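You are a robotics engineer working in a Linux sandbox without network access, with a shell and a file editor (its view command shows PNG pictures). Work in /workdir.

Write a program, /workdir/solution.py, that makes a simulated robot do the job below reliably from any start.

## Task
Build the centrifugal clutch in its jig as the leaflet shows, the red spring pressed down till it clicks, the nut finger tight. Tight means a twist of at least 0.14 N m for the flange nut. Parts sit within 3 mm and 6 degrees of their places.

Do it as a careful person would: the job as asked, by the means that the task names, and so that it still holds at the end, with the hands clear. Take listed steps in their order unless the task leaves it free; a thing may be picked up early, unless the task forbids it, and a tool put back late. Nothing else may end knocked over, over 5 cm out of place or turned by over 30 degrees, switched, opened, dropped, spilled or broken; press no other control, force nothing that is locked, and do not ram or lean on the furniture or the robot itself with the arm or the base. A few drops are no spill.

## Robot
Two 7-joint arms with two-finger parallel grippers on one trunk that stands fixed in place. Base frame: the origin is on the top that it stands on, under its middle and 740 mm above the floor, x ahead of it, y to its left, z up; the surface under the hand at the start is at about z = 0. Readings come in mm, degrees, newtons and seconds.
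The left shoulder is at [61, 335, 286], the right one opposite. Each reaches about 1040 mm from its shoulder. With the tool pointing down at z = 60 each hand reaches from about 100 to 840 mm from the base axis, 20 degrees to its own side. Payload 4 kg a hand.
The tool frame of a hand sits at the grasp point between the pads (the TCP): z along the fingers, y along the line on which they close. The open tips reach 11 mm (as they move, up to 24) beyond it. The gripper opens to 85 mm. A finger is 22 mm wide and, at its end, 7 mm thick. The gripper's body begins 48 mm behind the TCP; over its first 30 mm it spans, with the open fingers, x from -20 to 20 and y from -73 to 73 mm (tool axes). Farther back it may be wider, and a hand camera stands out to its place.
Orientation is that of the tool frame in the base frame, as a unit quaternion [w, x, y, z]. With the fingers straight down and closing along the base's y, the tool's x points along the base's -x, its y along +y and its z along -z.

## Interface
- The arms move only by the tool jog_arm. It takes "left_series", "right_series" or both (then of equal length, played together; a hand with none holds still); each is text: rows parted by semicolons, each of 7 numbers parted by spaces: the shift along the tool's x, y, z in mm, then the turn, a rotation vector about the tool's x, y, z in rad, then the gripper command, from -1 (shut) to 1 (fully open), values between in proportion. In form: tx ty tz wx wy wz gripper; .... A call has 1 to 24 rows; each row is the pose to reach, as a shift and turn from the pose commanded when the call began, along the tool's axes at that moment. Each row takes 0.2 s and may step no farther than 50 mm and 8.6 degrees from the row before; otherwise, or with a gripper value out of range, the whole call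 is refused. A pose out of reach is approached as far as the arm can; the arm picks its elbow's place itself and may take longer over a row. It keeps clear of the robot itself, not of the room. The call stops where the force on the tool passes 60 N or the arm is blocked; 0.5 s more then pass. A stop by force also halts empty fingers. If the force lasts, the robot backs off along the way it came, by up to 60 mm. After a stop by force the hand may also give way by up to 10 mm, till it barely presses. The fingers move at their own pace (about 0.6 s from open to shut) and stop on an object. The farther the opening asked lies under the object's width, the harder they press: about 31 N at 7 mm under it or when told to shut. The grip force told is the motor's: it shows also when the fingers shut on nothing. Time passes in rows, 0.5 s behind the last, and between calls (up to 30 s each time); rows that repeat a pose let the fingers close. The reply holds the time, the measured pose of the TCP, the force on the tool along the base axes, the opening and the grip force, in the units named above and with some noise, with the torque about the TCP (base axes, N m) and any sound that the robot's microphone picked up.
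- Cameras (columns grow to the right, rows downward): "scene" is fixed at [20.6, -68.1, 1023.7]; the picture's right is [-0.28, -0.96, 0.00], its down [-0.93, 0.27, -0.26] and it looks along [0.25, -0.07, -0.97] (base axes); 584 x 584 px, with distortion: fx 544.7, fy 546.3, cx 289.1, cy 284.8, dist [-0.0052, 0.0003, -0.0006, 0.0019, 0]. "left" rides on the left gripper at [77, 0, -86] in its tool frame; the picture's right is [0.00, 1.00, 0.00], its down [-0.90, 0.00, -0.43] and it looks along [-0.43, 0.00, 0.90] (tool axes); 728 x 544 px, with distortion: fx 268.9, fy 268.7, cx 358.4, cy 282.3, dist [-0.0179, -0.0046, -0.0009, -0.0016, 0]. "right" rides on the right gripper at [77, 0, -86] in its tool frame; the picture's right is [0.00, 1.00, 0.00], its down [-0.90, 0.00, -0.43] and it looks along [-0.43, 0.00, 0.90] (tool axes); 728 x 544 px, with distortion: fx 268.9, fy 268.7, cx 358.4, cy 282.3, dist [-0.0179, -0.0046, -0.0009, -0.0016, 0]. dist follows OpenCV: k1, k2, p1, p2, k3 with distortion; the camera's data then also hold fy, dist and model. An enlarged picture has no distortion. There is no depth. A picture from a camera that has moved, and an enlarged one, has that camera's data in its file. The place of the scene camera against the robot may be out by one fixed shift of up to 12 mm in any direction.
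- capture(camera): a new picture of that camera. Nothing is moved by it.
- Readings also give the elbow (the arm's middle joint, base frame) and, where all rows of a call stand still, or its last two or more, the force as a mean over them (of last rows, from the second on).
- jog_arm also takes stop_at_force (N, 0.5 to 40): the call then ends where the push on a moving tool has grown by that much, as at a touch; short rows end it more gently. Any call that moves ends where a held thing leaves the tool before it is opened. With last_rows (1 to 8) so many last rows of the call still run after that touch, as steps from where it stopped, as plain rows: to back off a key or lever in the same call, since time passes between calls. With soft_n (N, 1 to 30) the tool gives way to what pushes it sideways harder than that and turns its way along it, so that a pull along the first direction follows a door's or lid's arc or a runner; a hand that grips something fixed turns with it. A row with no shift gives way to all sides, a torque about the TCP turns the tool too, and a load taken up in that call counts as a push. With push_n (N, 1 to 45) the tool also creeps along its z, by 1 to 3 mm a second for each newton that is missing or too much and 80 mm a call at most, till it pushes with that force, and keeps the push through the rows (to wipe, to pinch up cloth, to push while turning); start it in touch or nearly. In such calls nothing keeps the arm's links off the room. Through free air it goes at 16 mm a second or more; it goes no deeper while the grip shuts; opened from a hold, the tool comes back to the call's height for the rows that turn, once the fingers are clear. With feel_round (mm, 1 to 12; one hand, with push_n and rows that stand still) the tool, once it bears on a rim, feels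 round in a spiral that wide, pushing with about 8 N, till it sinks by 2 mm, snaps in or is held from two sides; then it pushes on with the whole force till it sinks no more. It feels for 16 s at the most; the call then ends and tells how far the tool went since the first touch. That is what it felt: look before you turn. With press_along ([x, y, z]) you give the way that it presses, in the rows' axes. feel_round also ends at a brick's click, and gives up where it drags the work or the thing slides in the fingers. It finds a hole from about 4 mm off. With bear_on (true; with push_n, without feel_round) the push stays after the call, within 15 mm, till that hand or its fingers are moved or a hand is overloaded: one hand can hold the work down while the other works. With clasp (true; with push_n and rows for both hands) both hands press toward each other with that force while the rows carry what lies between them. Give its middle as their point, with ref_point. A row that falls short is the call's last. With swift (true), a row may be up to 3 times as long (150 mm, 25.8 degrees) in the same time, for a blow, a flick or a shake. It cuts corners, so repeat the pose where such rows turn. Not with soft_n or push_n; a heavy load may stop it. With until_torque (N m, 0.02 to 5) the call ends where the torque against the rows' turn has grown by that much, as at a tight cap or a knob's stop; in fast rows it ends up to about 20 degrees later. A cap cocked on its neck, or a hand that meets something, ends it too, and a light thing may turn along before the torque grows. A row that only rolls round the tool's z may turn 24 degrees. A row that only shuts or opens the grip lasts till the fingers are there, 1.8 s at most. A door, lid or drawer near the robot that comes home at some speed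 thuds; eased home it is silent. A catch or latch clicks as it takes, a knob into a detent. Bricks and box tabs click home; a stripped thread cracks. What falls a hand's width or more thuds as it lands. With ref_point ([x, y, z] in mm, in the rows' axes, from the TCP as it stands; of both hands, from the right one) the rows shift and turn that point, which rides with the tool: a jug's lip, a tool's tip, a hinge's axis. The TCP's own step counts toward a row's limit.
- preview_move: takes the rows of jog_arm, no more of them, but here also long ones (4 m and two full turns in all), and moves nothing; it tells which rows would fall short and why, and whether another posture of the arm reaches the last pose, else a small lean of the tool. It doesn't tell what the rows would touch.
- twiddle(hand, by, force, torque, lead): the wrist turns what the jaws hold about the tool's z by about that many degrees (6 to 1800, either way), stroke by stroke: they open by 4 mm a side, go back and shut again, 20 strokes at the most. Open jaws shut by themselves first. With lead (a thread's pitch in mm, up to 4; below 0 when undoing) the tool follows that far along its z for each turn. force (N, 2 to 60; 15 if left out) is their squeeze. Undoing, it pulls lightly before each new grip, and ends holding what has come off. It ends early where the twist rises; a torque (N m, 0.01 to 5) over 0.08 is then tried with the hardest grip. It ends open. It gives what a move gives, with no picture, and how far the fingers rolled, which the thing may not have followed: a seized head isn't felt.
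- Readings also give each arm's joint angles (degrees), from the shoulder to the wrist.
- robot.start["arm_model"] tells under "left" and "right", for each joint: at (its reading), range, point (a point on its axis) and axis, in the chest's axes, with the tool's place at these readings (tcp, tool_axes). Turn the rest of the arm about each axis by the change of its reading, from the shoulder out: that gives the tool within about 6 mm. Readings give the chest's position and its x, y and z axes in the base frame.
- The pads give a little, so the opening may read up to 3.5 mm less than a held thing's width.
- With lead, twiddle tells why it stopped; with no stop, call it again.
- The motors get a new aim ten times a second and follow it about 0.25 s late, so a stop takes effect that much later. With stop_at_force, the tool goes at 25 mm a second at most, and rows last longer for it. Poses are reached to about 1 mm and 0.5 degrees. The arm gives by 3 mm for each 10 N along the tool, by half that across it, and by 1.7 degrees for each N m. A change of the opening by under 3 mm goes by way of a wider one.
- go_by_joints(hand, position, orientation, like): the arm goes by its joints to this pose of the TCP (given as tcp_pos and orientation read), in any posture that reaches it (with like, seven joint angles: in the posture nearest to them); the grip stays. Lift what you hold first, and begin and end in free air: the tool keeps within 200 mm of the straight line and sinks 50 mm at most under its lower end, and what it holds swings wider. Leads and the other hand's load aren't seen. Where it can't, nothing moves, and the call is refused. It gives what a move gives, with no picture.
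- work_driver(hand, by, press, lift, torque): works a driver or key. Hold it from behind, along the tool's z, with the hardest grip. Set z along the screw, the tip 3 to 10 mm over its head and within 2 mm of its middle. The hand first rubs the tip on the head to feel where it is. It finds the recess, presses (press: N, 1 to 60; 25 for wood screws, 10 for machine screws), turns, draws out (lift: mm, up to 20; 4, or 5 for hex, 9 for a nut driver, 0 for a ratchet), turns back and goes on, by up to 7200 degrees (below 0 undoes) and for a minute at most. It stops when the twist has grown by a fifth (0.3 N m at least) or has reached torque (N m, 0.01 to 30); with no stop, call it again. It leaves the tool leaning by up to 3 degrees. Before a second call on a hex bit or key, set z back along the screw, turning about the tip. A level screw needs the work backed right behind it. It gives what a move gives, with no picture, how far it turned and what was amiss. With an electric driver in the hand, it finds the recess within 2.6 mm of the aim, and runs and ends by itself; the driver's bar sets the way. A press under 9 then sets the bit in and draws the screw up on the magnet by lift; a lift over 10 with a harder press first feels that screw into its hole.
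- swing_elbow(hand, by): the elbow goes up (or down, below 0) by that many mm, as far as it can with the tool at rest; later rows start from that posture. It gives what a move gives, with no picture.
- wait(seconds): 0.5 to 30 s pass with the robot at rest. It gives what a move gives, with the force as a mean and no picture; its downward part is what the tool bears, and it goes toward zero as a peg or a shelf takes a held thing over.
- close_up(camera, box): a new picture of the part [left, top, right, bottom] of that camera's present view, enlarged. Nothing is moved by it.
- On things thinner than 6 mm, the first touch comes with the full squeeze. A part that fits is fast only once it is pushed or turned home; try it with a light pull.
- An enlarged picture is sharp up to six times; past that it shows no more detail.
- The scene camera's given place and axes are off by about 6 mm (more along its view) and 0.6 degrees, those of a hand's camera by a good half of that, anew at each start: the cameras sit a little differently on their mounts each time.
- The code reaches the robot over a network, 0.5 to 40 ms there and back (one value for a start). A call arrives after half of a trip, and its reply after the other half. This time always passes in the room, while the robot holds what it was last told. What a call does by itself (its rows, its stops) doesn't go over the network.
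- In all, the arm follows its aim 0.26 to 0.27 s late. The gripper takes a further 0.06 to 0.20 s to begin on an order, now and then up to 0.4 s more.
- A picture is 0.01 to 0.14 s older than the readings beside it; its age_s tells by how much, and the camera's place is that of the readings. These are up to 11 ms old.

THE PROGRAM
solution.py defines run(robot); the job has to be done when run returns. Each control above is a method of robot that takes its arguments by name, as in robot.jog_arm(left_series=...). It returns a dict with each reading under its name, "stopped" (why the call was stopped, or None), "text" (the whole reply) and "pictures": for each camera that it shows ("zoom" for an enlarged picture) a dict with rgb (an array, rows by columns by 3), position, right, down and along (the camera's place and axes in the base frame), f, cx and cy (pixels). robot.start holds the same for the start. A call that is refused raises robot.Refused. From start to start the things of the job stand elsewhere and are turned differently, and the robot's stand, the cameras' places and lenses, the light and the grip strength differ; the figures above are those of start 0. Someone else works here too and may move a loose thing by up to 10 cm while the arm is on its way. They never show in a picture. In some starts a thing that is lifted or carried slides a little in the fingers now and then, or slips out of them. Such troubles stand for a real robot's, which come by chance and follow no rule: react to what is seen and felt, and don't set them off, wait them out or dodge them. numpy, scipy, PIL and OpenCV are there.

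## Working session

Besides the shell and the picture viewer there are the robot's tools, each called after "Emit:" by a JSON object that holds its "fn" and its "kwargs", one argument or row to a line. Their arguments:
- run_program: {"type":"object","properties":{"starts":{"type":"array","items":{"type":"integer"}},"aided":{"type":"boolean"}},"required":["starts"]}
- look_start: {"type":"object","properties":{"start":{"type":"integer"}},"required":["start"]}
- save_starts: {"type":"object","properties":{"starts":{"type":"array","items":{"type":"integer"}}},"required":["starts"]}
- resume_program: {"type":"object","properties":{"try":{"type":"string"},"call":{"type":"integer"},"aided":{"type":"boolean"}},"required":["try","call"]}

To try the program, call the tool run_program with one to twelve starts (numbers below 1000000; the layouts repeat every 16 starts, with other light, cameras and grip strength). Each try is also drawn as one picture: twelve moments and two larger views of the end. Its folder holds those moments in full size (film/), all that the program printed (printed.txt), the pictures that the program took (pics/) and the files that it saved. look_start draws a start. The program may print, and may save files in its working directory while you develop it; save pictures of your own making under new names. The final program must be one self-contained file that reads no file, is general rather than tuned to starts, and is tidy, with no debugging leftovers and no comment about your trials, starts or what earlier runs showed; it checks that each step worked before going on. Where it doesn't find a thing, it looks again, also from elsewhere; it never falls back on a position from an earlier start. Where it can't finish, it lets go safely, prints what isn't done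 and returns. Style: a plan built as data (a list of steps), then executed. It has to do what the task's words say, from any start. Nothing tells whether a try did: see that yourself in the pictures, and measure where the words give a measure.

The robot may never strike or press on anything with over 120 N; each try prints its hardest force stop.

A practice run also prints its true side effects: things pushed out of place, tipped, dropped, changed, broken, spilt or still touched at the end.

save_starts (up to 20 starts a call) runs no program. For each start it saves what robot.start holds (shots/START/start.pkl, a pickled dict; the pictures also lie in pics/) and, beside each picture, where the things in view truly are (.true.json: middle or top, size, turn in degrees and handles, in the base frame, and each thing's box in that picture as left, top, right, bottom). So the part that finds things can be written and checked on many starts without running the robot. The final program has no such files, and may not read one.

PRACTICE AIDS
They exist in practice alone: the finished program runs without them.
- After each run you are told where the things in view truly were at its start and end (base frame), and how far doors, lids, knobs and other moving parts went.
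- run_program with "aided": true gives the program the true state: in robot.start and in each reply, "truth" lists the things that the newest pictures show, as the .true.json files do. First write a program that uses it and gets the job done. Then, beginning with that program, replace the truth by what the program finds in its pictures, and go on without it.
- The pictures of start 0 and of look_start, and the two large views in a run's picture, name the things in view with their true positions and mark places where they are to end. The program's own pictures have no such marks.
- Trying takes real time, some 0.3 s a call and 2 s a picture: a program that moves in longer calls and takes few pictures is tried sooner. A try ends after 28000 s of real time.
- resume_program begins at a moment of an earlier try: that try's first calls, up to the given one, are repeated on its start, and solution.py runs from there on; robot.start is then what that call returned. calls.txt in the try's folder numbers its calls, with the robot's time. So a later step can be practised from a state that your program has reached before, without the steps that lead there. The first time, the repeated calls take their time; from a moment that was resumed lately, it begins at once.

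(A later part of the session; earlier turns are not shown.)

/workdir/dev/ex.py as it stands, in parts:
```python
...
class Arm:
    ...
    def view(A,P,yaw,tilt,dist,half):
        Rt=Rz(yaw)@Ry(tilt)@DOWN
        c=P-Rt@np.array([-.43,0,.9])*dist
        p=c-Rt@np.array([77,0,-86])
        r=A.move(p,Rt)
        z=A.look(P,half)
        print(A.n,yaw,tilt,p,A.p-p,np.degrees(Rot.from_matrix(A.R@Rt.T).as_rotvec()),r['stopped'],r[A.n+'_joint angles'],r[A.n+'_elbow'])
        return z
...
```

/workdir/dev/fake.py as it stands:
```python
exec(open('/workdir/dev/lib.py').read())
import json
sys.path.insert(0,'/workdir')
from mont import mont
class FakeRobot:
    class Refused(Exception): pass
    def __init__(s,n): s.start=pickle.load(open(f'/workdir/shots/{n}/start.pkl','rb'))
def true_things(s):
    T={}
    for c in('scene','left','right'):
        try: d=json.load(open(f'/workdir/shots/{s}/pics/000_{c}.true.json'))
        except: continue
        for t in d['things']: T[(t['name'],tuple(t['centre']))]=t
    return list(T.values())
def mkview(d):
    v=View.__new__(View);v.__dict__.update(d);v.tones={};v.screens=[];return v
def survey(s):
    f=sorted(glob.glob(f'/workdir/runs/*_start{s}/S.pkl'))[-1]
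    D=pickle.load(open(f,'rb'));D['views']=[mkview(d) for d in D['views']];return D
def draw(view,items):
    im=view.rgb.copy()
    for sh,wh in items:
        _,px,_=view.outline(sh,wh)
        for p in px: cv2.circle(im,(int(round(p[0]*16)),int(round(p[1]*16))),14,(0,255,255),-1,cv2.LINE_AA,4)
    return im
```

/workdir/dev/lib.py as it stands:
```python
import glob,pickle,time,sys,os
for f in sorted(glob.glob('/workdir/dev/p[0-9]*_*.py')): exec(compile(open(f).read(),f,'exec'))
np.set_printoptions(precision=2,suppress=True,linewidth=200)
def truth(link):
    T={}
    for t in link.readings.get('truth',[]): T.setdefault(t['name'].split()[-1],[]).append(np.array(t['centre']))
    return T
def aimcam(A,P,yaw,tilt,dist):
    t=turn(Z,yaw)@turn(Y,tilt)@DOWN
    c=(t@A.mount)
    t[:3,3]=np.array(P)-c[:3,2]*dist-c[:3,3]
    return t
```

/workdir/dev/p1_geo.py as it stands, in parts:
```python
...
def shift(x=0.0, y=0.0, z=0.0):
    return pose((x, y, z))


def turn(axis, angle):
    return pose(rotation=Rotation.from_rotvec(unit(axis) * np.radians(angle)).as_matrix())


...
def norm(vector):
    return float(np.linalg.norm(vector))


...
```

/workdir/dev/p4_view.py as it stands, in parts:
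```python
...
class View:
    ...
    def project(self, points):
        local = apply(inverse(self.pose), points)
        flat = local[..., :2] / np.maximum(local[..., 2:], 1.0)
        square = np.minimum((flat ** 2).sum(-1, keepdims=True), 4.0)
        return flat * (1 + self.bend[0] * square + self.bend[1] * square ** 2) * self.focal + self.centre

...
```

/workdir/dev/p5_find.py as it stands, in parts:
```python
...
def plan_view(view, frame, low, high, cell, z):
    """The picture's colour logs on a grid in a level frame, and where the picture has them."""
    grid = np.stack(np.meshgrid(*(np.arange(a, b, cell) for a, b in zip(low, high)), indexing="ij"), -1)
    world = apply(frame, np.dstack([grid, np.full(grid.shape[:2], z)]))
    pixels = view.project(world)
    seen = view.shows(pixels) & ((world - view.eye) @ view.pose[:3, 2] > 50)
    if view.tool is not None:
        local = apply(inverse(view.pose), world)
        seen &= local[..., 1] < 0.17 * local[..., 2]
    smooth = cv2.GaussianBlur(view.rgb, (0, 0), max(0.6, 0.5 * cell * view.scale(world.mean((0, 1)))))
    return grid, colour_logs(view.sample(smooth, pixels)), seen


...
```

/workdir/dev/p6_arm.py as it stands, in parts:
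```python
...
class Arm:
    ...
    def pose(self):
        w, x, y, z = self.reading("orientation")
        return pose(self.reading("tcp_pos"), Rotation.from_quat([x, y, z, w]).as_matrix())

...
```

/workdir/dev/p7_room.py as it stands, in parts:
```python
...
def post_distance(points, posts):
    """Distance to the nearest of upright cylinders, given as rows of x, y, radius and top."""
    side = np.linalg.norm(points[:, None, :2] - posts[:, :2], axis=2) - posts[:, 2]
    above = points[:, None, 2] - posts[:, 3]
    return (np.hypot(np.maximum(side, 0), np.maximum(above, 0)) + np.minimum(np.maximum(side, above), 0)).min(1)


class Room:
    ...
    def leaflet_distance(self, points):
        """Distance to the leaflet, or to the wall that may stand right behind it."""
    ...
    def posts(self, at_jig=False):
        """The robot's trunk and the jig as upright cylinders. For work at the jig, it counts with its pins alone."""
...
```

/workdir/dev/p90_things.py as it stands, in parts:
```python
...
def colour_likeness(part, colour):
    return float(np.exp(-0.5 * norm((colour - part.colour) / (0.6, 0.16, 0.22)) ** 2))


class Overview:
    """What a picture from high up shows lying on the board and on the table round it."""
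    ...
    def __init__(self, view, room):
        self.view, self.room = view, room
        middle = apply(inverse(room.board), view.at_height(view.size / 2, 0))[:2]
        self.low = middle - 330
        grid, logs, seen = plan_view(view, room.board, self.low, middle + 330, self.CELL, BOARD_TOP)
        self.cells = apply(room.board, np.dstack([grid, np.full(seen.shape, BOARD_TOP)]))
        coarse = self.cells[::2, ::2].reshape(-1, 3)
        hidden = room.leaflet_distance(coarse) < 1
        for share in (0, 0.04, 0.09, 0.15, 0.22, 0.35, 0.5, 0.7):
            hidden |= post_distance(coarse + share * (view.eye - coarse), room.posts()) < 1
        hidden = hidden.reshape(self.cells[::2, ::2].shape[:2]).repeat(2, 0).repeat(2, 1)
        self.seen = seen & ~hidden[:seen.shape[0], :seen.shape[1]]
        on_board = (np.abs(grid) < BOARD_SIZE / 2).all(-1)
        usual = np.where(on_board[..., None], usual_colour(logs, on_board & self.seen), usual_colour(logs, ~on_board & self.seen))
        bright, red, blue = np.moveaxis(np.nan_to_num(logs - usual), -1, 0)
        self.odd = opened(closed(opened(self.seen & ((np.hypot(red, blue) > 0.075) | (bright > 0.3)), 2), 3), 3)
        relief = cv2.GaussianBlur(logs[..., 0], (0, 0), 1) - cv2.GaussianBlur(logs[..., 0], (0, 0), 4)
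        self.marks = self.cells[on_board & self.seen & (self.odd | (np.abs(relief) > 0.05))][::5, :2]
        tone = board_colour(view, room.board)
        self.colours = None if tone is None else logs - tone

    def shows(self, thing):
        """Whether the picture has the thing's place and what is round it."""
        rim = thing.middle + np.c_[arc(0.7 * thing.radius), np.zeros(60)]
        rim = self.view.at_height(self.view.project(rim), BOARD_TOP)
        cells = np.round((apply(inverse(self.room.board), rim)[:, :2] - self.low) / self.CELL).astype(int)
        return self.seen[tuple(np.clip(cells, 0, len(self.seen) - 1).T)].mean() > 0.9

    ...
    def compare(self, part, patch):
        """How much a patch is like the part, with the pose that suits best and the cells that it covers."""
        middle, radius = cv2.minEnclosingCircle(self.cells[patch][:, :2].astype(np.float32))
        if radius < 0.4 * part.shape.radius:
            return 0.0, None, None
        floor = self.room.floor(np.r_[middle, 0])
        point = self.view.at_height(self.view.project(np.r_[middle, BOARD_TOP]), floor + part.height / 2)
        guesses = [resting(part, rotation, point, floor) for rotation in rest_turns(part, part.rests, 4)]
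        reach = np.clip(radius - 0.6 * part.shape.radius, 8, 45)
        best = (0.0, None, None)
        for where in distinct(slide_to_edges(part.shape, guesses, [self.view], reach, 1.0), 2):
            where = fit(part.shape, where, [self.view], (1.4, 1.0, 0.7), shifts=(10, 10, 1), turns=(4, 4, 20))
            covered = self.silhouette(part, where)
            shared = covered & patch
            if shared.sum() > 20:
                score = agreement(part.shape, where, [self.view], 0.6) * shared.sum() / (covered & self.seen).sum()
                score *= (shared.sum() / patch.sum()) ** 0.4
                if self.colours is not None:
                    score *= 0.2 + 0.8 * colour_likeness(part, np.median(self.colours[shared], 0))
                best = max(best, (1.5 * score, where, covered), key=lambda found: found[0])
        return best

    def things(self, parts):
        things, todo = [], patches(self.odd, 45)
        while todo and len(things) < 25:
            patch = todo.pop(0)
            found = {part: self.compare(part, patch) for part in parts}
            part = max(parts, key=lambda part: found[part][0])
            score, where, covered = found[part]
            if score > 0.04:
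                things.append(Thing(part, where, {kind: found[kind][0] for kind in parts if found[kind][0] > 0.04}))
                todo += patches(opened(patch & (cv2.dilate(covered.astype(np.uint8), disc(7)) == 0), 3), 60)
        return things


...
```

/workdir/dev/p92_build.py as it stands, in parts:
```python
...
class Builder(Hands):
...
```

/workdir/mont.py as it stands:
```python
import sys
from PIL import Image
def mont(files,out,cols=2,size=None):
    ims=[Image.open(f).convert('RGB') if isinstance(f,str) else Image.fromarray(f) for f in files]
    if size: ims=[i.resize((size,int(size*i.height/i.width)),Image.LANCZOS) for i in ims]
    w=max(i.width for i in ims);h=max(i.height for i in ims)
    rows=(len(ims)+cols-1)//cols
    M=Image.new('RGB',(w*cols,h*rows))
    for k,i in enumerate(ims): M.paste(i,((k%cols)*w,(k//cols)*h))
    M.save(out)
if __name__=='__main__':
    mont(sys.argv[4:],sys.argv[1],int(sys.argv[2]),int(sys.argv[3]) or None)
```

View /tmp/m.png

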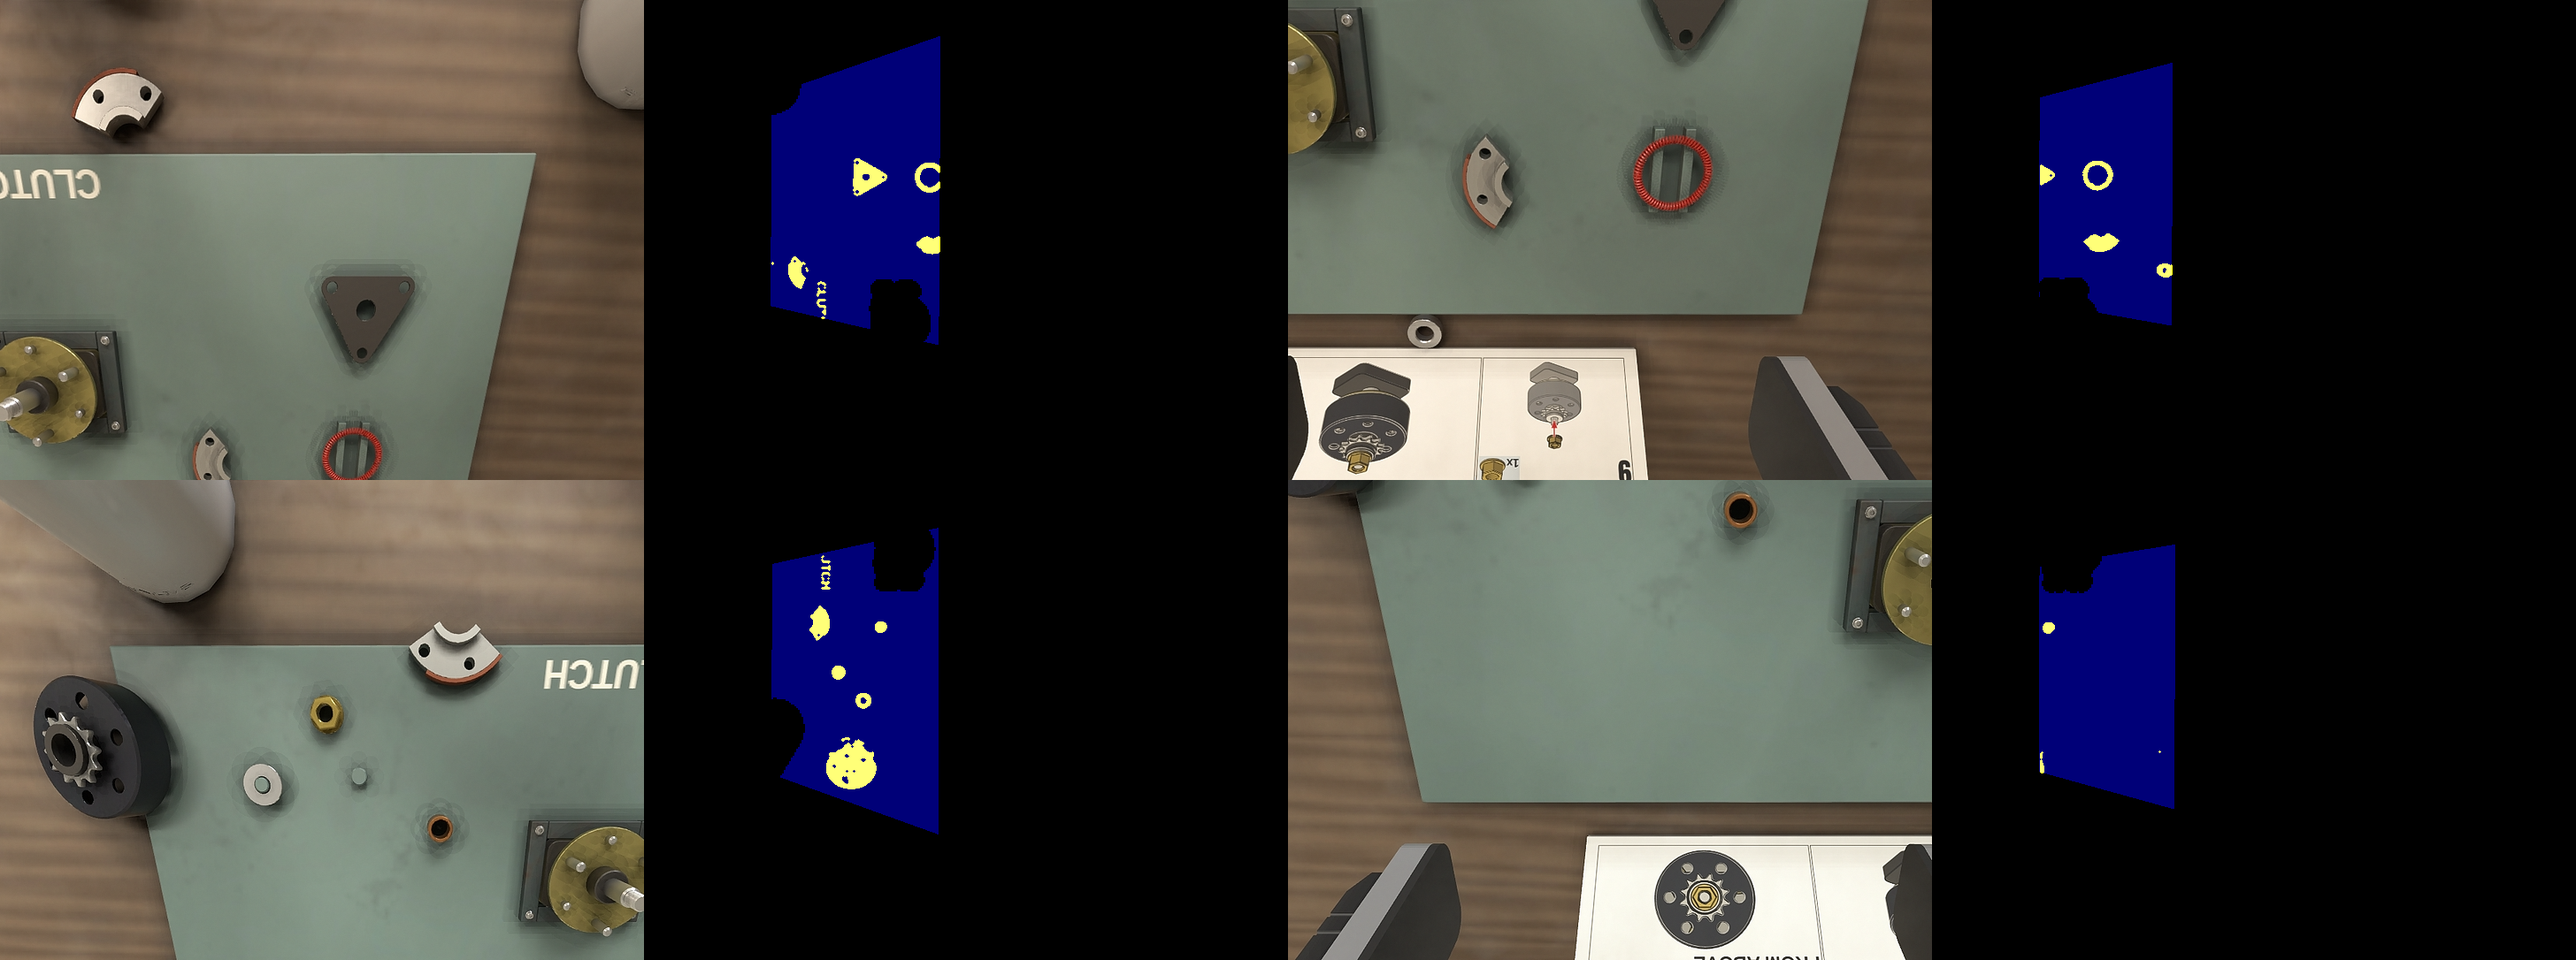

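```bash
cd /workdir; cat > dev/ed.py <<'EOF'
def sub(f,a,b,n=1):
    f='/workdir/dev/'+f
    s=open(f).read(); assert s.count(a)>=1,(f,a); assert n==0 or s.count(a)==n,(f,a,s.count(a)); open(f,'w').write(s.replace(a,b))
def between(f,a,b,new):
    f='/workdir/dev/'+f
    s=open(f).read(); i=s.index(a); j=s.index(b,i+1) if b else len(s); open(f,'w').write(s[:i]+new+s[j:])
EOF
python3 - <<'EOF'
exec(open('/workdir/dev/ed.py').read())
sub('p90_things.py','''    return float(np.exp(-0.5 * norm((colour - part.colour) / (0.6, 0.16, 0.22)) ** 2))''','''    return np.exp(-0.5 * (((colour - part.colour) / (0.6, 0.16, 0.22)) ** 2).sum(-1))''')
sub('p90_things.py','''        if radius < 0.4 * part.shape.radius:
            return 0.0, None, None
''','''        hued = 1.0 if self.colours is None else (colour_likeness(part, self.colours[patch]) > 0.15).mean()
        if radius < 0.45 * part.shape.radius or hued < 0.08:
            return 0.0, None, None
''')
sub('p90_things.py','''            found = {part: self.compare(part, patch) for part in parts}
            part = max(parts, key=lambda part: found[part][0])
''','''            found = {}
            for part in sorted(parts, key=lambda part: -part.shape.radius):
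                if not any(found[kind][0] > 0.4 and kind.shape.radius > 2 * part.shape.radius for kind in found):
                    found[part] = self.compare(part, patch)
            part = max(found, key=lambda part: found[part][0])
''')
sub('p90_things.py','for kind in parts if found[kind][0] > 0.04}','for kind in found if found[kind][0] > 0.04}')
EOF
sed -i '1i import os\nos.environ["OMP_NUM_THREADS"]="1";os.environ["OPENBLAS_NUM_THREADS"]="1"' dev/fake.py; echo 'cv2.setNumThreads(1)' >> dev/fake.py
(timeout 500 python3 -u /tmp/a.py 0 1 2 4 5 6 7 > /tmp/o1 2>&1 & timeout 500 python3 -u /tmp/a.py 8 9 11 12 13 14 > /tmp/o2 2>&1; wait); cat /tmp/o1 /tmp/o2
```

```text
== 0 70.3 s
shoe(1) shoe 1.06,cove 0.06; washer(2) wash 1.02,spac 0.46; shoe(0) shoe 0.92,cove 0.08; shoe(1) shoe 0.86,cove 0.05; cover(3) cove 0.84,shoe 0.26; spacer(1) spac 0.83,wash 0.71; spring(4) spri 0.68,spac 0.06; nut(1) nut 0.67,bush 0.19; bush(1) bush 0.58,nut 0.19; drum(12) drum 0.36,cove 0.15; -(78)!! spac 0.20,shoe 0.09; -(38)!! spac 0.20,shoe 0.05; -(50)!! spac 0.13; -(75)!! shoe 0.13,spac 0.07
missed []
== 1 84.4 s
shoe(1) shoe 0.93,cove 0.06; washer(2) wash 0.89,spac 0.42; shoe(1) shoe 0.89,drum 0.07; spring(3) spri 0.89,spac 0.05; spacer(1) spac 0.87,wash 0.48; shoe(1) shoe 0.86,cove 0.11; cover(1) cove 0.83,shoe 0.22; bush(1) bush 0.79,nut 0.26; nut(9) nut 0.65,bush 0.23; shoe(15)!! spac 0.34,shoe 0.32; drum(2) drum 0.30,shoe 0.20; -(46)!! spac 0.24; -(53)!! drum 0.09,spac 0.07; -(69)!! spac 0.06; -(51)!! bush 0.05
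missed []
== 2 117.7 s
washer(2) wash 0.87,spac 0.44; shoe(0) shoe 0.87,cove 0.07; spacer(3)!! wash 0.80,spac 0.67; cover(3) cove 0.79,shoe 0.22; shoe(1) shoe 0.76,drum 0.14; spring(4) spri 0.72; nut(0) nut 0.72,bush 0.16; bush(2) bush 0.58,nut 0.18; -(163)!! shoe 0.51; shoe(3) shoe 0.42,cove 0.10; drum(2) drum 0.32,shoe 0.21; -(87)!! spac 0.30,shoe 0.20; -(103)!! shoe 0.23,spac 0.12; -(49)!! wash 0.09,spac 0.08; -(56)!! shoe 0.08
missed []
== 4 97.7 s
shoe(1) shoe 0.89,cove 0.06; spacer(1) spac 0.86,wash 0.66; shoe(1) shoe 0.85,cove 0.09; washer(1) wash 0.85,spac 0.37; cover(3) cove 0.78,shoe 0.17; spring(5) spri 0.69,spac 0.06; nut(1) nut 0.67,bush 0.20; bush(1) bush 0.60,nut 0.23; -(75)!! spac 0.57,wash 0.21; -(149)!! spac 0.53,wash 0.17; drum(2) drum 0.43,shoe 0.17; -(208)!! shoe 0.43; shoe(14)!! spac 0.32,shoe 0.11; -(40)!! spac 0.31,shoe 0.18; shoe(11) shoe 0.27,wash 0.11; -(58)!! shoe 0.11,spac 0.09; -(120)!! cove 0.10,drum 0.08; -(33)!! spac 0.09,wash 0.08; -(28)!! shoe 0.08,spac 0.08; -(102)!! shoe 0.07,cove 0.07; -(67)!! drum 0.07,cove 0.05; -(138)!! spac 0.05,nut 0.04
missed []
== 5 117.0 s
shoe(1) shoe 0.92,cove 0.06; bush(1) bush 0.86,nut 0.30; washer(2) wash 0.86,spac 0.40; cover(2) cove 0.81,shoe 0.19; shoe(0) shoe 0.81,cove 0.09; spacer(3)!! wash 0.81,spac 0.67; shoe(1) shoe 0.79,cove 0.08; spring(4) spri 0.73,spac 0.05; nut(1) nut 0.58,bush 0.20; -(144)!! spac 0.54,wash 0.10; -(74)!! shoe 0.38,spac 0.24; -(58)!! spac 0.25,shoe 0.09; -(177)!! wash 0.24,shoe 0.23; -(156)!! shoe 0.23; -(62)!! shoe 0.15,spac 0.13; -(123)!! drum 0.06,cove 0.04; -(177)!! cove 0.06,shoe 0.06
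missed [('sprocket drum', [392.0, -181.0, 36.0])]
== 8 85.9 s
shoe(1) shoe 1.07,cove 0.07; shoe(1) shoe 0.98,cove 0.04; shoe(1) shoe 0.92,cove 0.08; washer(3) wash 0.89,spac 0.39; spacer(2) spac 0.87,wash 0.72; cover(3) cove 0.83,shoe 0.21; bush(2) bush 0.73,nut 0.27; spring(4) spri 0.71; nut(2) nut 0.71,bush 0.17; -(149)!! spac 0.59,wash 0.10; drum(0) drum 0.55,cove 0.14; -(71)!! spac 0.23,wash 0.06; -(112)!! shoe 0.19,cove 0.07; -(48)!! shoe 0.14,spac 0.11; -(105)!! shoe 0.12,cove 0.10; -(49)!! spac 0.10,wash 0.04
missed []
== 9 108.4 s
shoe(0) shoe 0.90,cove 0.12; drum(1) drum 0.84,cove 0.17; washer(4) wash 0.83,spac 0.39; cover(12) cove 0.80,shoe 0.24; spring(4) spri 0.78,cove 0.04; spacer(0) spac 0.77,wash 0.66; shoe(7) shoe 0.74,cove 0.06; bush(1) bush 0.66,nut 0.32; shoe(2) shoe 0.62,cove 0.18; -(90)!! shoe 0.37,cove 0.11; -(184)!! shoe 0.37,wash 0.15; nut(2) nut 0.32,spac 0.24; -(160)!! shoe 0.29,cove 0.10; -(72)!! spac 0.24,shoe 0.15; -(218)!! drum 0.13,cove 0.07; -(59)!! spac 0.13,wash 0.09; -(123)!! wash 0.10; -(50)!! nut 0.09,spac 0.08; -(53)!! spac 0.06,wash 0.04; -(103)!! bush 0.06
missed []
== 11 106.8 s
spacer(3)!! wash 1.34,spac 0.77; shoe(1) shoe 1.05,cove 0.09; shoe(1) shoe 0.97,cove 0.06; shoe(0) shoe 0.94,cove 0.07; bush(0) bush 0.88,nut 0.26; cover(2) cove 0.88,shoe 0.20; washer(2) wash 0.86,spac 0.44; nut(0) nut 0.73,bush 0.20; spring(4) spri 0.72; drum(0) drum 0.68,cove 0.13; -(136)!! spac 0.45,wash 0.20; -(93)!! spac 0.39,shoe 0.21; -(62)!! shoe 0.34,cove 0.08; -(80)!! shoe 0.15,wash 0.15; -(54)!! spac 0.15,wash 0.04; -(127)!! spac 0.12,wash 0.09; -(112)!! cove 0.06; -(84)!! cove 0.04
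missed []
== 12 113.7 s
shoe(0) shoe 0.96,cove 0.12; nut(1) nut 0.91,bush 0.24; shoe(1) shoe 0.82,cove 0.10; drum(1) drum 0.81,cove 0.17; cover(1) cove 0.79,shoe 0.14; spacer(2) spac 0.79,wash 0.55; washer(6) wash 0.72,spac 0.36; spring(3) spri 0.72,spac 0.05; shoe(2) shoe 0.68,cove 0.07; bush(2) bush 0.67,nut 0.14; -(54)!! spac 0.63,wash 0.11; -(120)!! spac 0.41,wash 0.13; -(111)!! spac 0.39,shoe 0.29; -(83)!! shoe 0.38,cove 0.13; -(116)!! shoe 0.37,spac 0.14; -(118)!! shoe 0.34,drum 0.10; -(139)!! shoe 0.29,cove 0.09; -(46)!! spac 0.27,shoe 0.11; -(104)!! shoe 0.19,wash 0.12; -(36)!! spac 0.11,wash 0.08; -(40)!! spac 0.11; -(87)!! cove 0.06,drum 0.04; -(138)!! drum 0.05; -(53)!! bush 0.05
missed []
```

```bash
cd /workdir; cat > /tmp/b.py <<'EOF'
exec(open('/workdir/dev/fake.py').read())
s=int(sys.argv[1])
D=survey(s);b=Builder(FakeRobot(s));r=b.room;r.board=D['board'];r.jig=D['jig']
V=[D['views'][k] for k in(0,1,3,4)]
t=[t for t in true_things(s) if 'leaflet' in t['name']][0]
r.leaflet=pose((*t['centre'][:2],0))@turn(Z,t['yaw'])@shift(y=-96.5)
ims=[]
for v in V:
    o=Overview(v,r);T=o.things(PARTS)
    im=v.rgb.copy()
    px=v.project(o.cells[o.odd]).astype(int);im[px[:,1],px[:,0]]=(255,0,255)
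    px=v.project(o.cells[::3,::3][~o.seen[::3,::3]]).astype(int);px=px[v.shows(px)];im[px[:,1],px[:,0]]=(0,0,255)
    for t in T:
        p=v.project(t.middle).astype(int);cv2.putText(im,f'{t.part.name[:4]}{t.likeness[t.part]:.2f}',(int(p[0])-30,int(p[1])-20),0,0.55,(255,255,0),2)
    ims.append(im)
mont(ims,f'/tmp/m{s}.png',2)
EOF
timeout 300 python3 /tmp/b.py 5 & timeout 300 python3 /tmp/b.py 12; wait
```

```text
(no output)
```

View /tmp/m5.png

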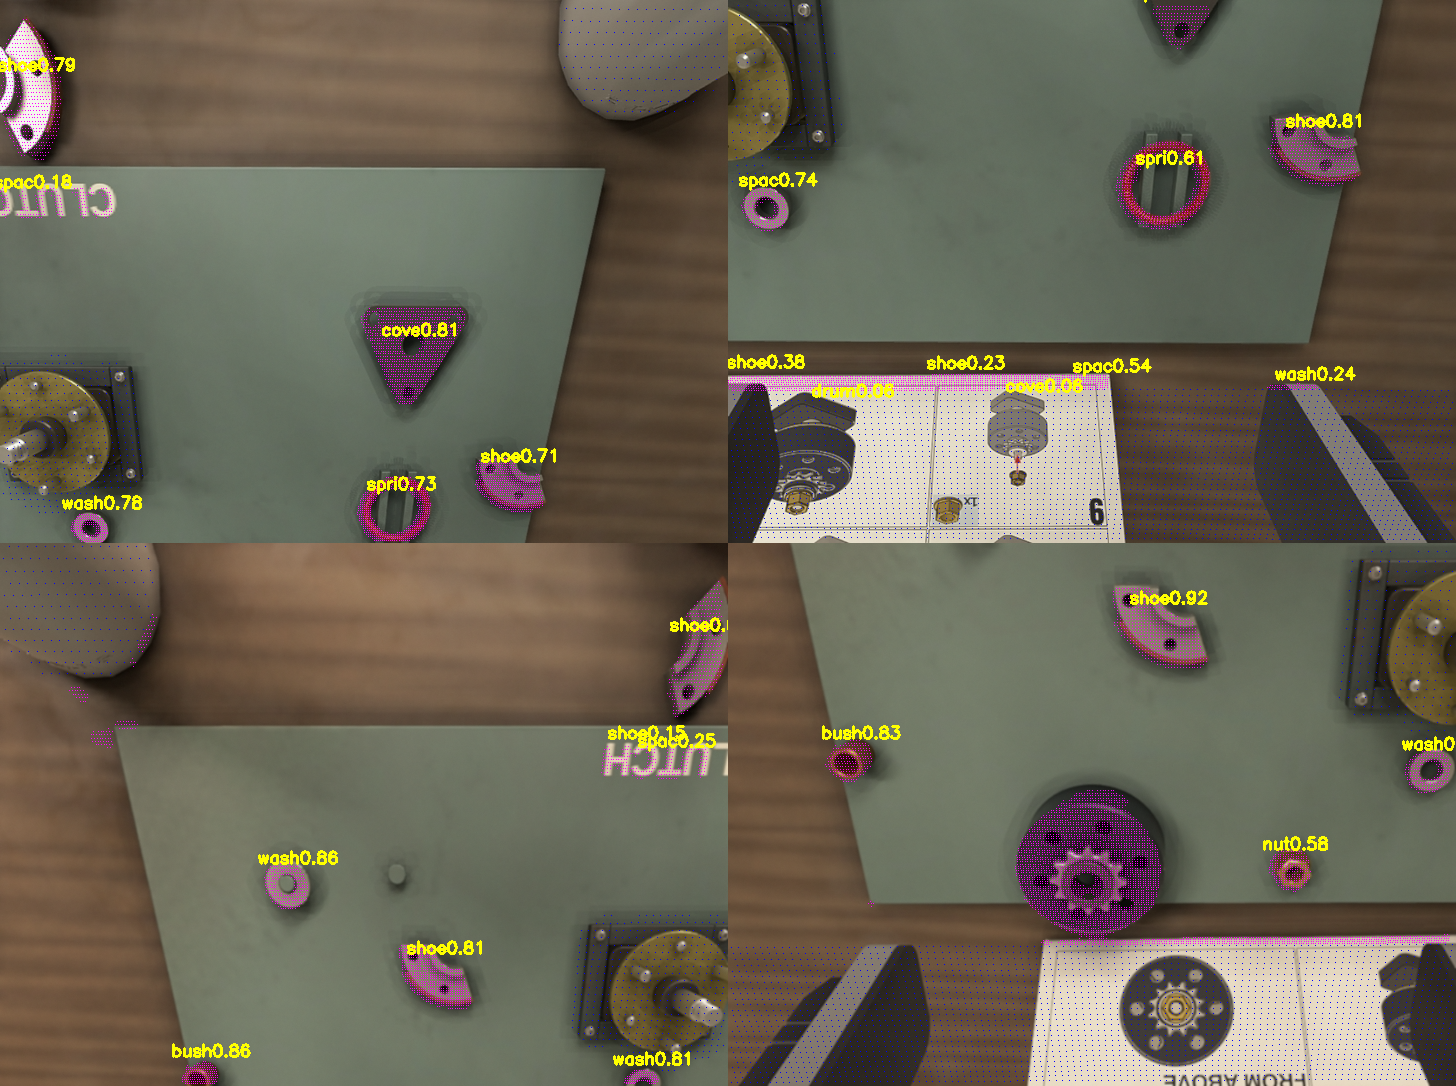

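View /tmp/m12.png

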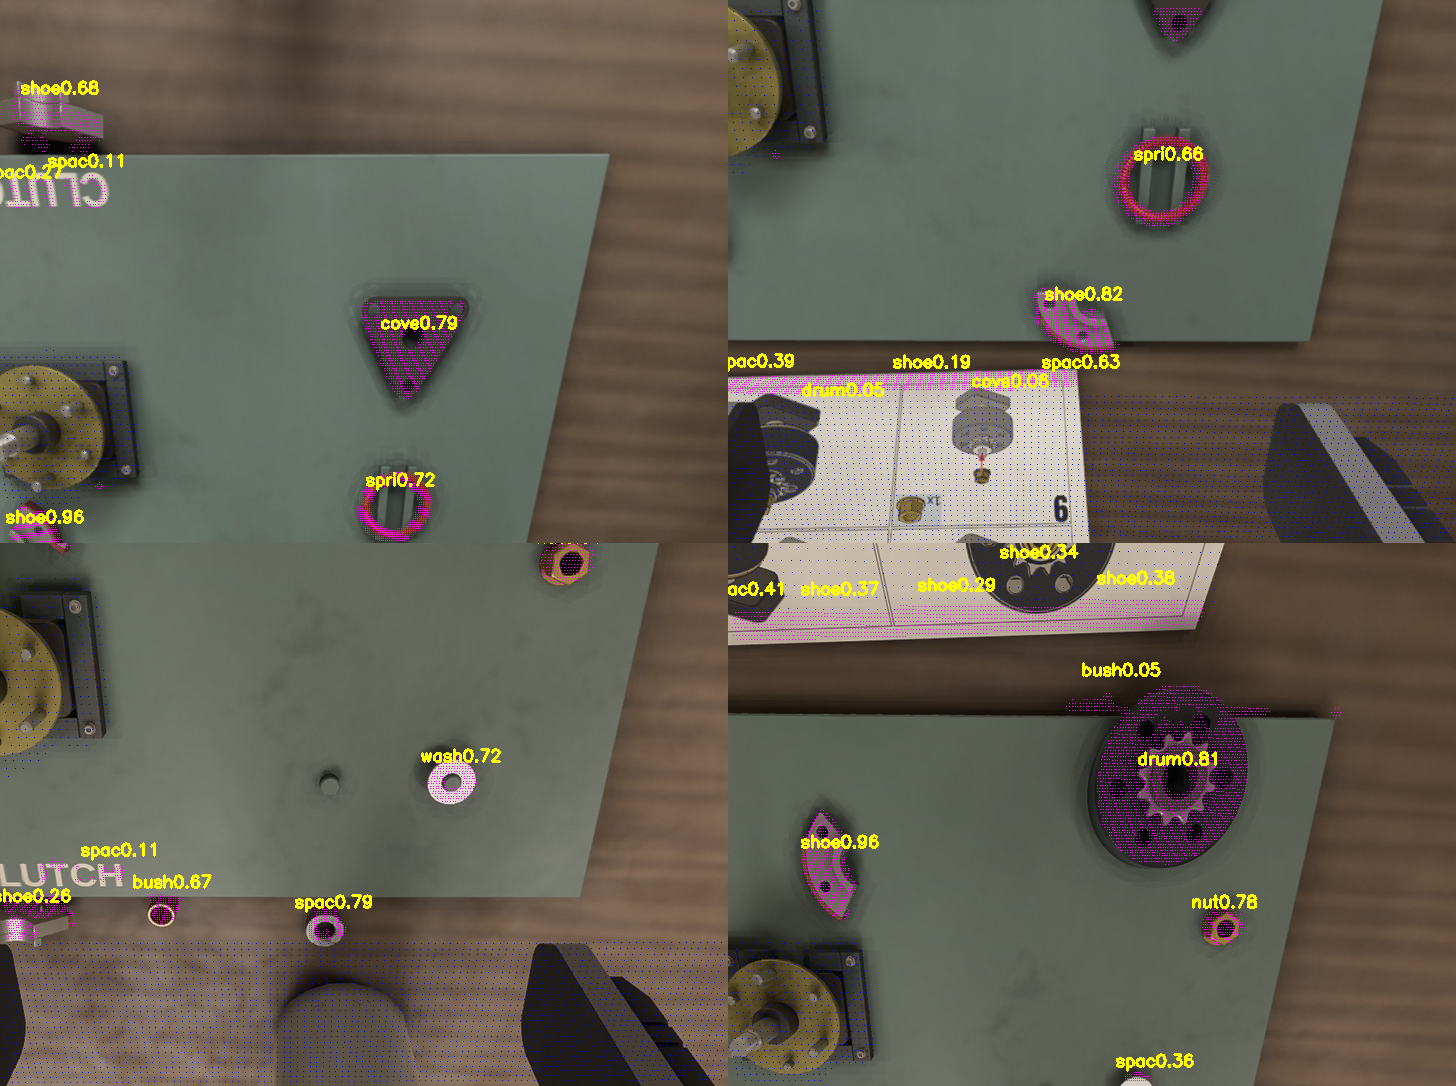

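```bash
cd /workdir; python3 - <<'EOF'
exec(open('/workdir/dev/ed.py').read())
sub('p90_things.py','''        hidden = room.leaflet_distance(coarse) < 1
        for share in (0, 0.04, 0.09, 0.15, 0.22, 0.35, 0.5, 0.7):
            hidden |= post_distance(coarse + share * (view.eye - coarse), room.posts()) < 1
''','''        hidden = np.zeros(len(coarse), bool)
        for height in (0, 14, 30, 50, 75, 100, 150, 200, 260):
            points = coarse + (view.eye - coarse) * (height - BOARD_TOP) / (view.eye[2] - BOARD_TOP)
            hidden |= np.minimum(post_distance(points, room.posts()) - 1, room.leaflet_distance(points) - 3) < 0
''')
sub('p5_find.py','0.17 * local','0.15 * local')
sub('p90_things.py','(1.4, 1.0, 0.7), shifts=(10, 10, 1), turns=(4, 4, 20))','(2.0, 1.4, 1.0, 0.7), shifts=(10, 10, 1), turns=(10, 10, 20))')
EOF
(timeout 560 python3 -u /tmp/a.py 0 1 2 4 5 6 7 > /tmp/o1 2>&1 & timeout 560 python3 -u /tmp/a.py 8 9 11 12 13 14 > /tmp/o2 2>&1; wait); cat /tmp/o1 /tmp/o2
```

```text
== 0 73.1 s
shoe(1) shoe 1.05,cove 0.06; washer(2) wash 1.05,spac 0.42; shoe(1) shoe 0.97,drum 0.04; spacer(1) spac 0.89,wash 0.75; cover(3) cove 0.86,shoe 0.28; shoe(1) shoe 0.86,cove 0.05; spring(4) spri 0.69,spac 0.06; nut(1) nut 0.67,bush 0.19; drum(10) drum 0.50,cove 0.18; bush(1) bush 0.48,nut 0.23; -(70)!! spac 0.22,shoe 0.09; -(38)!! spac 0.20,shoe 0.05; -(51)!! spac 0.15; -(74)!! shoe 0.12,spac 0.08
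missed []
== 1 88.9 s
washer(2) wash 0.94,spac 0.41; shoe(2) shoe 0.92,cove 0.06; shoe(1) shoe 0.91,cove 0.07; spring(3) spri 0.90,spac 0.05; shoe(1) shoe 0.86,cove 0.11; spacer(1) spac 0.86,wash 0.54; cover(1) cove 0.85,shoe 0.22; bush(1) bush 0.80,nut 0.26; nut(1) nut 0.75,bush 0.22; shoe(15)!! spac 0.34,shoe 0.33; drum(1) drum 0.30,shoe 0.20; -(46)!! spac 0.23; -(52)!! drum 0.09,spac 0.05; -(69)!! spac 0.06
missed []
== 2 115.2 s
spacer(2) spac 1.04,wash 0.82; nut(2) nut 0.98,bush 0.17; washer(2) wash 0.91,spac 0.44; shoe(0) shoe 0.87,cove 0.07; cover(3) cove 0.82,shoe 0.29; shoe(1) shoe 0.75,drum 0.14; spring(4) spri 0.72; bush(1) bush 0.43,nut 0.18; shoe(3) shoe 0.37,wash 0.17; drum(2) drum 0.32,shoe 0.21; -(87)!! spac 0.26,shoe 0.16; -(103)!! shoe 0.23,spac 0.13; -(55)!! shoe 0.12; -(49)!! wash 0.10,spac 0.08; -(52)!! spac 0.05
missed []
== 4 76.4 s
spacer(1) spac 0.92,wash 0.69; shoe(1) shoe 0.90,cove 0.06; washer(1) wash 0.90,spac 0.33; shoe(1) shoe 0.85,cove 0.09; cover(3) cove 0.74,shoe 0.18; spring(5) spri 0.70,spac 0.06; nut(1) nut 0.67,bush 0.19; bush(1) bush 0.59,nut 0.26; drum(2) drum 0.43,shoe 0.17; shoe(2) shoe 0.33,spac 0.17; -(36)!! spac 0.14,wash 0.06; -(24)!! shoe 0.13,spac 0.12; -(57)!! spac 0.11,shoe 0.10
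missed []
== 5 92.8 s
shoe(1) shoe 0.90,cove 0.06; washer(2) wash 0.89,spac 0.41; bush(1) bush 0.85,nut 0.30; shoe(0) shoe 0.81,cove 0.09; spacer(3)!! wash 0.81,spac 0.77; shoe(1) shoe 0.79,cove 0.09; cover(2) cove 0.78,shoe 0.21; spring(4) spri 0.76,spac 0.06; drum(0) drum 0.75,cove 0.16; nut(1) nut 0.59,bush 0.20; -(58)!! spac 0.19,shoe 0.09; -(62)!! shoe 0.14,spac 0.13; -(21)!! spac 0.12,shoe 0.10; -(22)!! spac 0.06
missed []
== 6 70.3 s
shoe(1) shoe 0.93,cove 0.05; shoe(1) shoe 0.89,cove 0.11; cover(3) cove 0.86,shoe 0.27; washer(1) wash 0.85,spac 0.30; bush(0) bush 0.85,nut 0.29; spring(4) spri 0.81,spac 0.06; spacer(0) spac 0.80,wash 0.75; nut(1) nut 0.71,bush 0.18; shoe(1) shoe 0.70,cove 0.08; -(78)!! spac 0.29,wash 0.05; drum(1) drum 0.27,shoe 0.17; -(52)!! shoe 0.22,spac 0.13; -(102)!! spac 0.21,wash 0.10; -(57)!! spac 0.19,wash 0.05; -(39)!! spac 0.12; -(123)!! spac 0.05
missed []
== 8 62.9 s
shoe(1) shoe 1.05,cove 0.08; shoe(1) shoe 0.98,cove 0.05; washer(3) wash 0.93,spac 0.36; shoe(1) shoe 0.90,cove 0.09; spacer(2) spac 0.88,wash 0.75; cover(3) cove 0.85,shoe 0.25; drum(0) drum 0.75,cove 0.16; bush(2) bush 0.74,nut 0.29; nut(2) nut 0.71,wash 0.12; spring(4) spri 0.71; -(71)!! spac 0.20,wash 0.06; -(51)!! spac 0.14; -(47)!! shoe 0.13,spac 0.12
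missed []
== 9 78.0 s
shoe(0) shoe 0.90,cove 0.14; drum(1) drum 0.90,cove 0.22; washer(4) wash 0.83,spac 0.38; cover(12) cove 0.81,drum 0.16; spring(3) spri 0.80,spac 0.05; spacer(0) spac 0.77,wash 0.68; shoe(7) shoe 0.72; bush(1) bush 0.66,nut 0.33; shoe(2) shoe 0.66,cove 0.18; nut(2) nut 0.32,spac 0.25; -(72)!! spac 0.20,shoe 0.13; -(60)!! spac 0.18,wash 0.09; -(53)!! spac 0.06,wash 0.05
missed []
== 11 83.7 s
spacer(4)!! wash 1.38,spac 0.76; shoe(1) shoe 1.04,cove 0.09; shoe(1) shoe 0.96,cove 0.06; shoe(0) shoe 0.95,cove 0.07; washer(2) wash 0.89,spac 0.39; bush(0) bush 0.89,nut 0.24; cover(2) cove 0.86,shoe 0.19; nut(0) nut 0.76,bush 0.22; spring(5) spri 0.74; drum(0) drum 0.66,cove 0.15; -(93)!! spac 0.33,shoe 0.20; -(24)!! spac 0.25,wash 0.24; -(75)!! shoe 0.22,spac 0.20; -(127)!! spac 0.18,wash 0.08
missed []
== 12 75.0 s
shoe(0) shoe 0.96,cove 0.12; nut(1) nut 0.91,bush 0.26; shoe(1) shoe 0.82,cove 0.11; drum(1) drum 0.82,cove 0.17; spacer(2) spac 0.78,wash 0.56; cover(1) cove 0.75,shoe 0.16; bush(2) bush 0.75,nut 0.17; washer(6) wash 0.74,spac 0.43; spring(3) spri 0.72,spac 0.05; shoe(1) shoe 0.68,cove 0.08; -(46)!! spac 0.23,shoe 0.12; -(38)!! spac 0.17,wash 0.08; -(40)!! spac 0.10
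missed []
== 13 71.8 s
shoe(1) shoe 1.06,cove 0.05; washer(2) wash 0.91,spac 0.35; cover(1) cove 0.86,shoe 0.22; bush(1) bush 0.79,nut 0.27; spacer(1) spac 0.78,wash 0.67; nut(1) nut 0.77,bush 0.14; spring(3) spri 0.76,spac 0.06; shoe(1) shoe 0.76,cove 0.10; drum(11) drum 0.55,cove 0.15; -(49)!! spac 0.40,shoe 0.21; shoe(2) shoe 0.34,spac 0.18; -(76)!! spac 0.18,wash 0.09; -(38)!! spac 0.10,wash 0.07
missed []
== 14 83.5 s
drum(0) drum 1.04,cove 0.21; shoe(1) shoe 0.97,cove 0.08; shoe(1) shoe 0.89,cove 0.14; spacer(1) spac 0.87,wash 0.58; cover(2) cove 0.86,shoe 0.22; spring(4) spri 0.74; nut(1) nut 0.67,bush 0.22; washer(5) wash 0.65,spac 0.38; shoe(5) shoe 0.48,drum 0.04; bush(2) bush 0.43,nut 0.22; -(48)!! spac 0.32,wash 0.07; -(65)!! shoe 0.19; -(60)!! bush 0.08
missed []
```

```bash
cd /workdir; grep -n -i -A3 "twiddle\|twist" runs/009_start3/printed.txt | cut -c1-700 | head -40; ls runs/009_start3 | head -5; ls runs/009_start3 | grep -v '^n0\|^state'; python3 - <<'EOF'
exec(open('/workdir/dev/fake.py').read())
b=Builder(FakeRobot(0));print(b.arms[0].ranges, b.arms[1].ranges)
for p in PARTS: print(p.name,p.shape.radius,p.height)
EOF
cat log.sh
```

```text
263:stopped: the twist at the wrist rose to the torque asked for
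S.pkl
calls.txt
film
film.png
n001_inspect_shoe.jpg
S.pkl
calls.txt
film
film.png
pics
printed.txt
solution.py
[[-175.  175.]
 [-126.  126.]
 [-175.  175.]
 [   2.  145.]
 [-175.  175.]
 [-117.  117.]
 [-175.  175.]] [[-175.  175.]
 [-126.  126.]
 [-175.  175.]
 [   2.  145.]
 [-175.  175.]
 [-117.  117.]
 [-175.  175.]]
shoe 30.580571909805112 16.1
spring 22.42867707992506 4.166666666666667
cover 38.79158014211046 2.4
spacer 12.633388302430983 7.9
bush 12.413802801720351 18.0
drum 45.77095148672354 43.4
washer 13.055267136294074 2.4
nut 12.482387592123553 11.8
#!/bin/bash
grep -v -E '^(left_|right_|left joints|right joints|chest|time_s)' runs/$1/printed.txt | sed -E 's/\((right|left) hand\): the force on the tool changed by as much as was asked; the commanded pose now lies on the row.s line, as far along as the tool got/F/; s/array//g; s/  +/ /g' | cut -c1-${2:-190}
```

```bash
cd /workdir; sed -n 215,290p runs/009_start3/printed.txt | grep -v '^left_\|joint\|chest\|elbow' | cut -c1-400; grep -n -B3 -A25 "heard" runs/009_start3/printed.txt | grep -v 'left_\|joint\|chest\|elbow' | cut -c1-300 | head -40
```

```text
fingers rolled: 820.0
strokes: 6
time_s: 910.1
right_tcp_pos: [449.4, 19.6, 132.9]
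right_orientation: [0.006, -0.168, 0.986, -0.003]
right_contact_force: [0.0, 0.5, 0.3]
right_mean force: [-0.1, 0.11, -0.14]
right_wrist_torque: [0.05, -0.02, -0.01]
right_grip_width: 26.4
right_gripper_force: 0.0
fingers rolled: 900.0
strokes: 6
time_s: 959.1
right_tcp_pos: [449.6, 19.7, 132.2]
right_orientation: [-0.001, 0.961, 0.278, 0.003]
right_contact_force: [0.1, -0.4, 0.6]
right_mean force: [0.01, 0.23, -0.04]
right_wrist_torque: [-0.01, -0.02, 0.01]
right_grip_width: 26.4
right_gripper_force: 0.0
fingers rolled: 398.0
strokes: 5
stopped: the twist at the wrist rose to the torque asked for
107:heard: snap
108-== cover
109- 21 c206 t478 inspect cover left score 0.67 at [229.99 -23.39  24.05] tilt 0.5
110- 22 c210 t489 before cover left jig=True open=69.4 (60.00425829475273, array([ 0., -0.,  0.])) score 0.68 at [230.19 -23.09  23.84] tilt 0.2
111-   closed 54.2 55.4 16.9 [-0.1, 1.1, -0.5] 0.25514771215878557 None
112-   in hand [0.68 0.71] [-0.01 -0.23  0.06 -0.03  0.39 -0.07] [-0.34 -0.13  0.65  0.09  0.31  0.05] 54.2
113- 23 c223 t520 held cover left score 0.71 at [451.22  26.25 125.58] tilt 0.3
114-   jig [ 0.04 -0.1  -0.   -0.   -0.    0.2 ] 0.59048477548152
115- 24 c224 t525 jig cover left score 0.59 at [450.25  19.87  80.54] tilt 0.0
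116-   down stopped in row 22 (left hand): the force on the tool changed by as much as was asked; the commanded pose now lies on the row's line, as far along as the tool got over seat 0.89 [0.5, -0.2, 1.5] 54.2 [ 0.34  0.32 -0.   -0.   -0.12  0.32]
117-   in hand [0.58 0.59] [-0.04 -0.01  0.01  0.02  0.22  0.14] [-0.25  0.06  0.34  0.14  0.23  0.12] 54.2
118- 25 c234 t557 held cover left score 0.59 at [449.94  26.9   71.32] tilt 0.1
119-== spacer
120- 26 c242 t578 inspect spacer left score 0.69 at [522.05   9.82  18.02] tilt 1.3
121- 27 c247 t592 before spacer left jig=True open=38 (159.21854319982907, array([ 0., -0.,  0.])) score 0.78 at [522.38  10.11  17.9 ] tilt 0.2
122-   closed 24.0 24 17.9 [-0.3, 0.8, -0.4] 0.7647444532359224 None
123-   in hand [0.69 0.7 ] [ 0.07 -0.16  0.    0.   -0.14 -0.01] [ 0.04 -0.09  0.62  0.14 -1.26 -0.16] 24.0
124- 28 c261 t623 held spacer left score 0.70 at [452.18  19.89 128.7 ] tilt 0.1
125-   jig [ 0.12 -0.15 -0.   -0.   -0.    0.07] 0.5520028470839082
126- 29 c262 t626 jig spacer left score 0.55 at [450.3   19.79  80.54] tilt 0.0
127-   down None over seat -0.79 [-0.9, 0.0, 3.2] 24.0 [ 0.46  0.29  0.   -0.1  -0.15 -0.04]
128-   in hand [0.74 0.73] [ 0.08  0.01 -0.01  0.   -0.04 -0.03] [ 0.28  0.02 -0.24  0.04 -0.2   0.1 ] 24.0
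129- 30 c272 t653 held spacer left score 0.74 at [449.73  19.76  74.81] tilt 0.2
130-== bush
131- 31 c280 t676 inspect bush left score 0.66 at [517.85  49.69  23.22] tilt 0.4
132- 32 c284 t686 before bush left jig=True open=31 (41.616648597755216, array([ 0., -0.,  0.])) score 0.78 at [517.94  49.71  22.97] tilt 0.3
```

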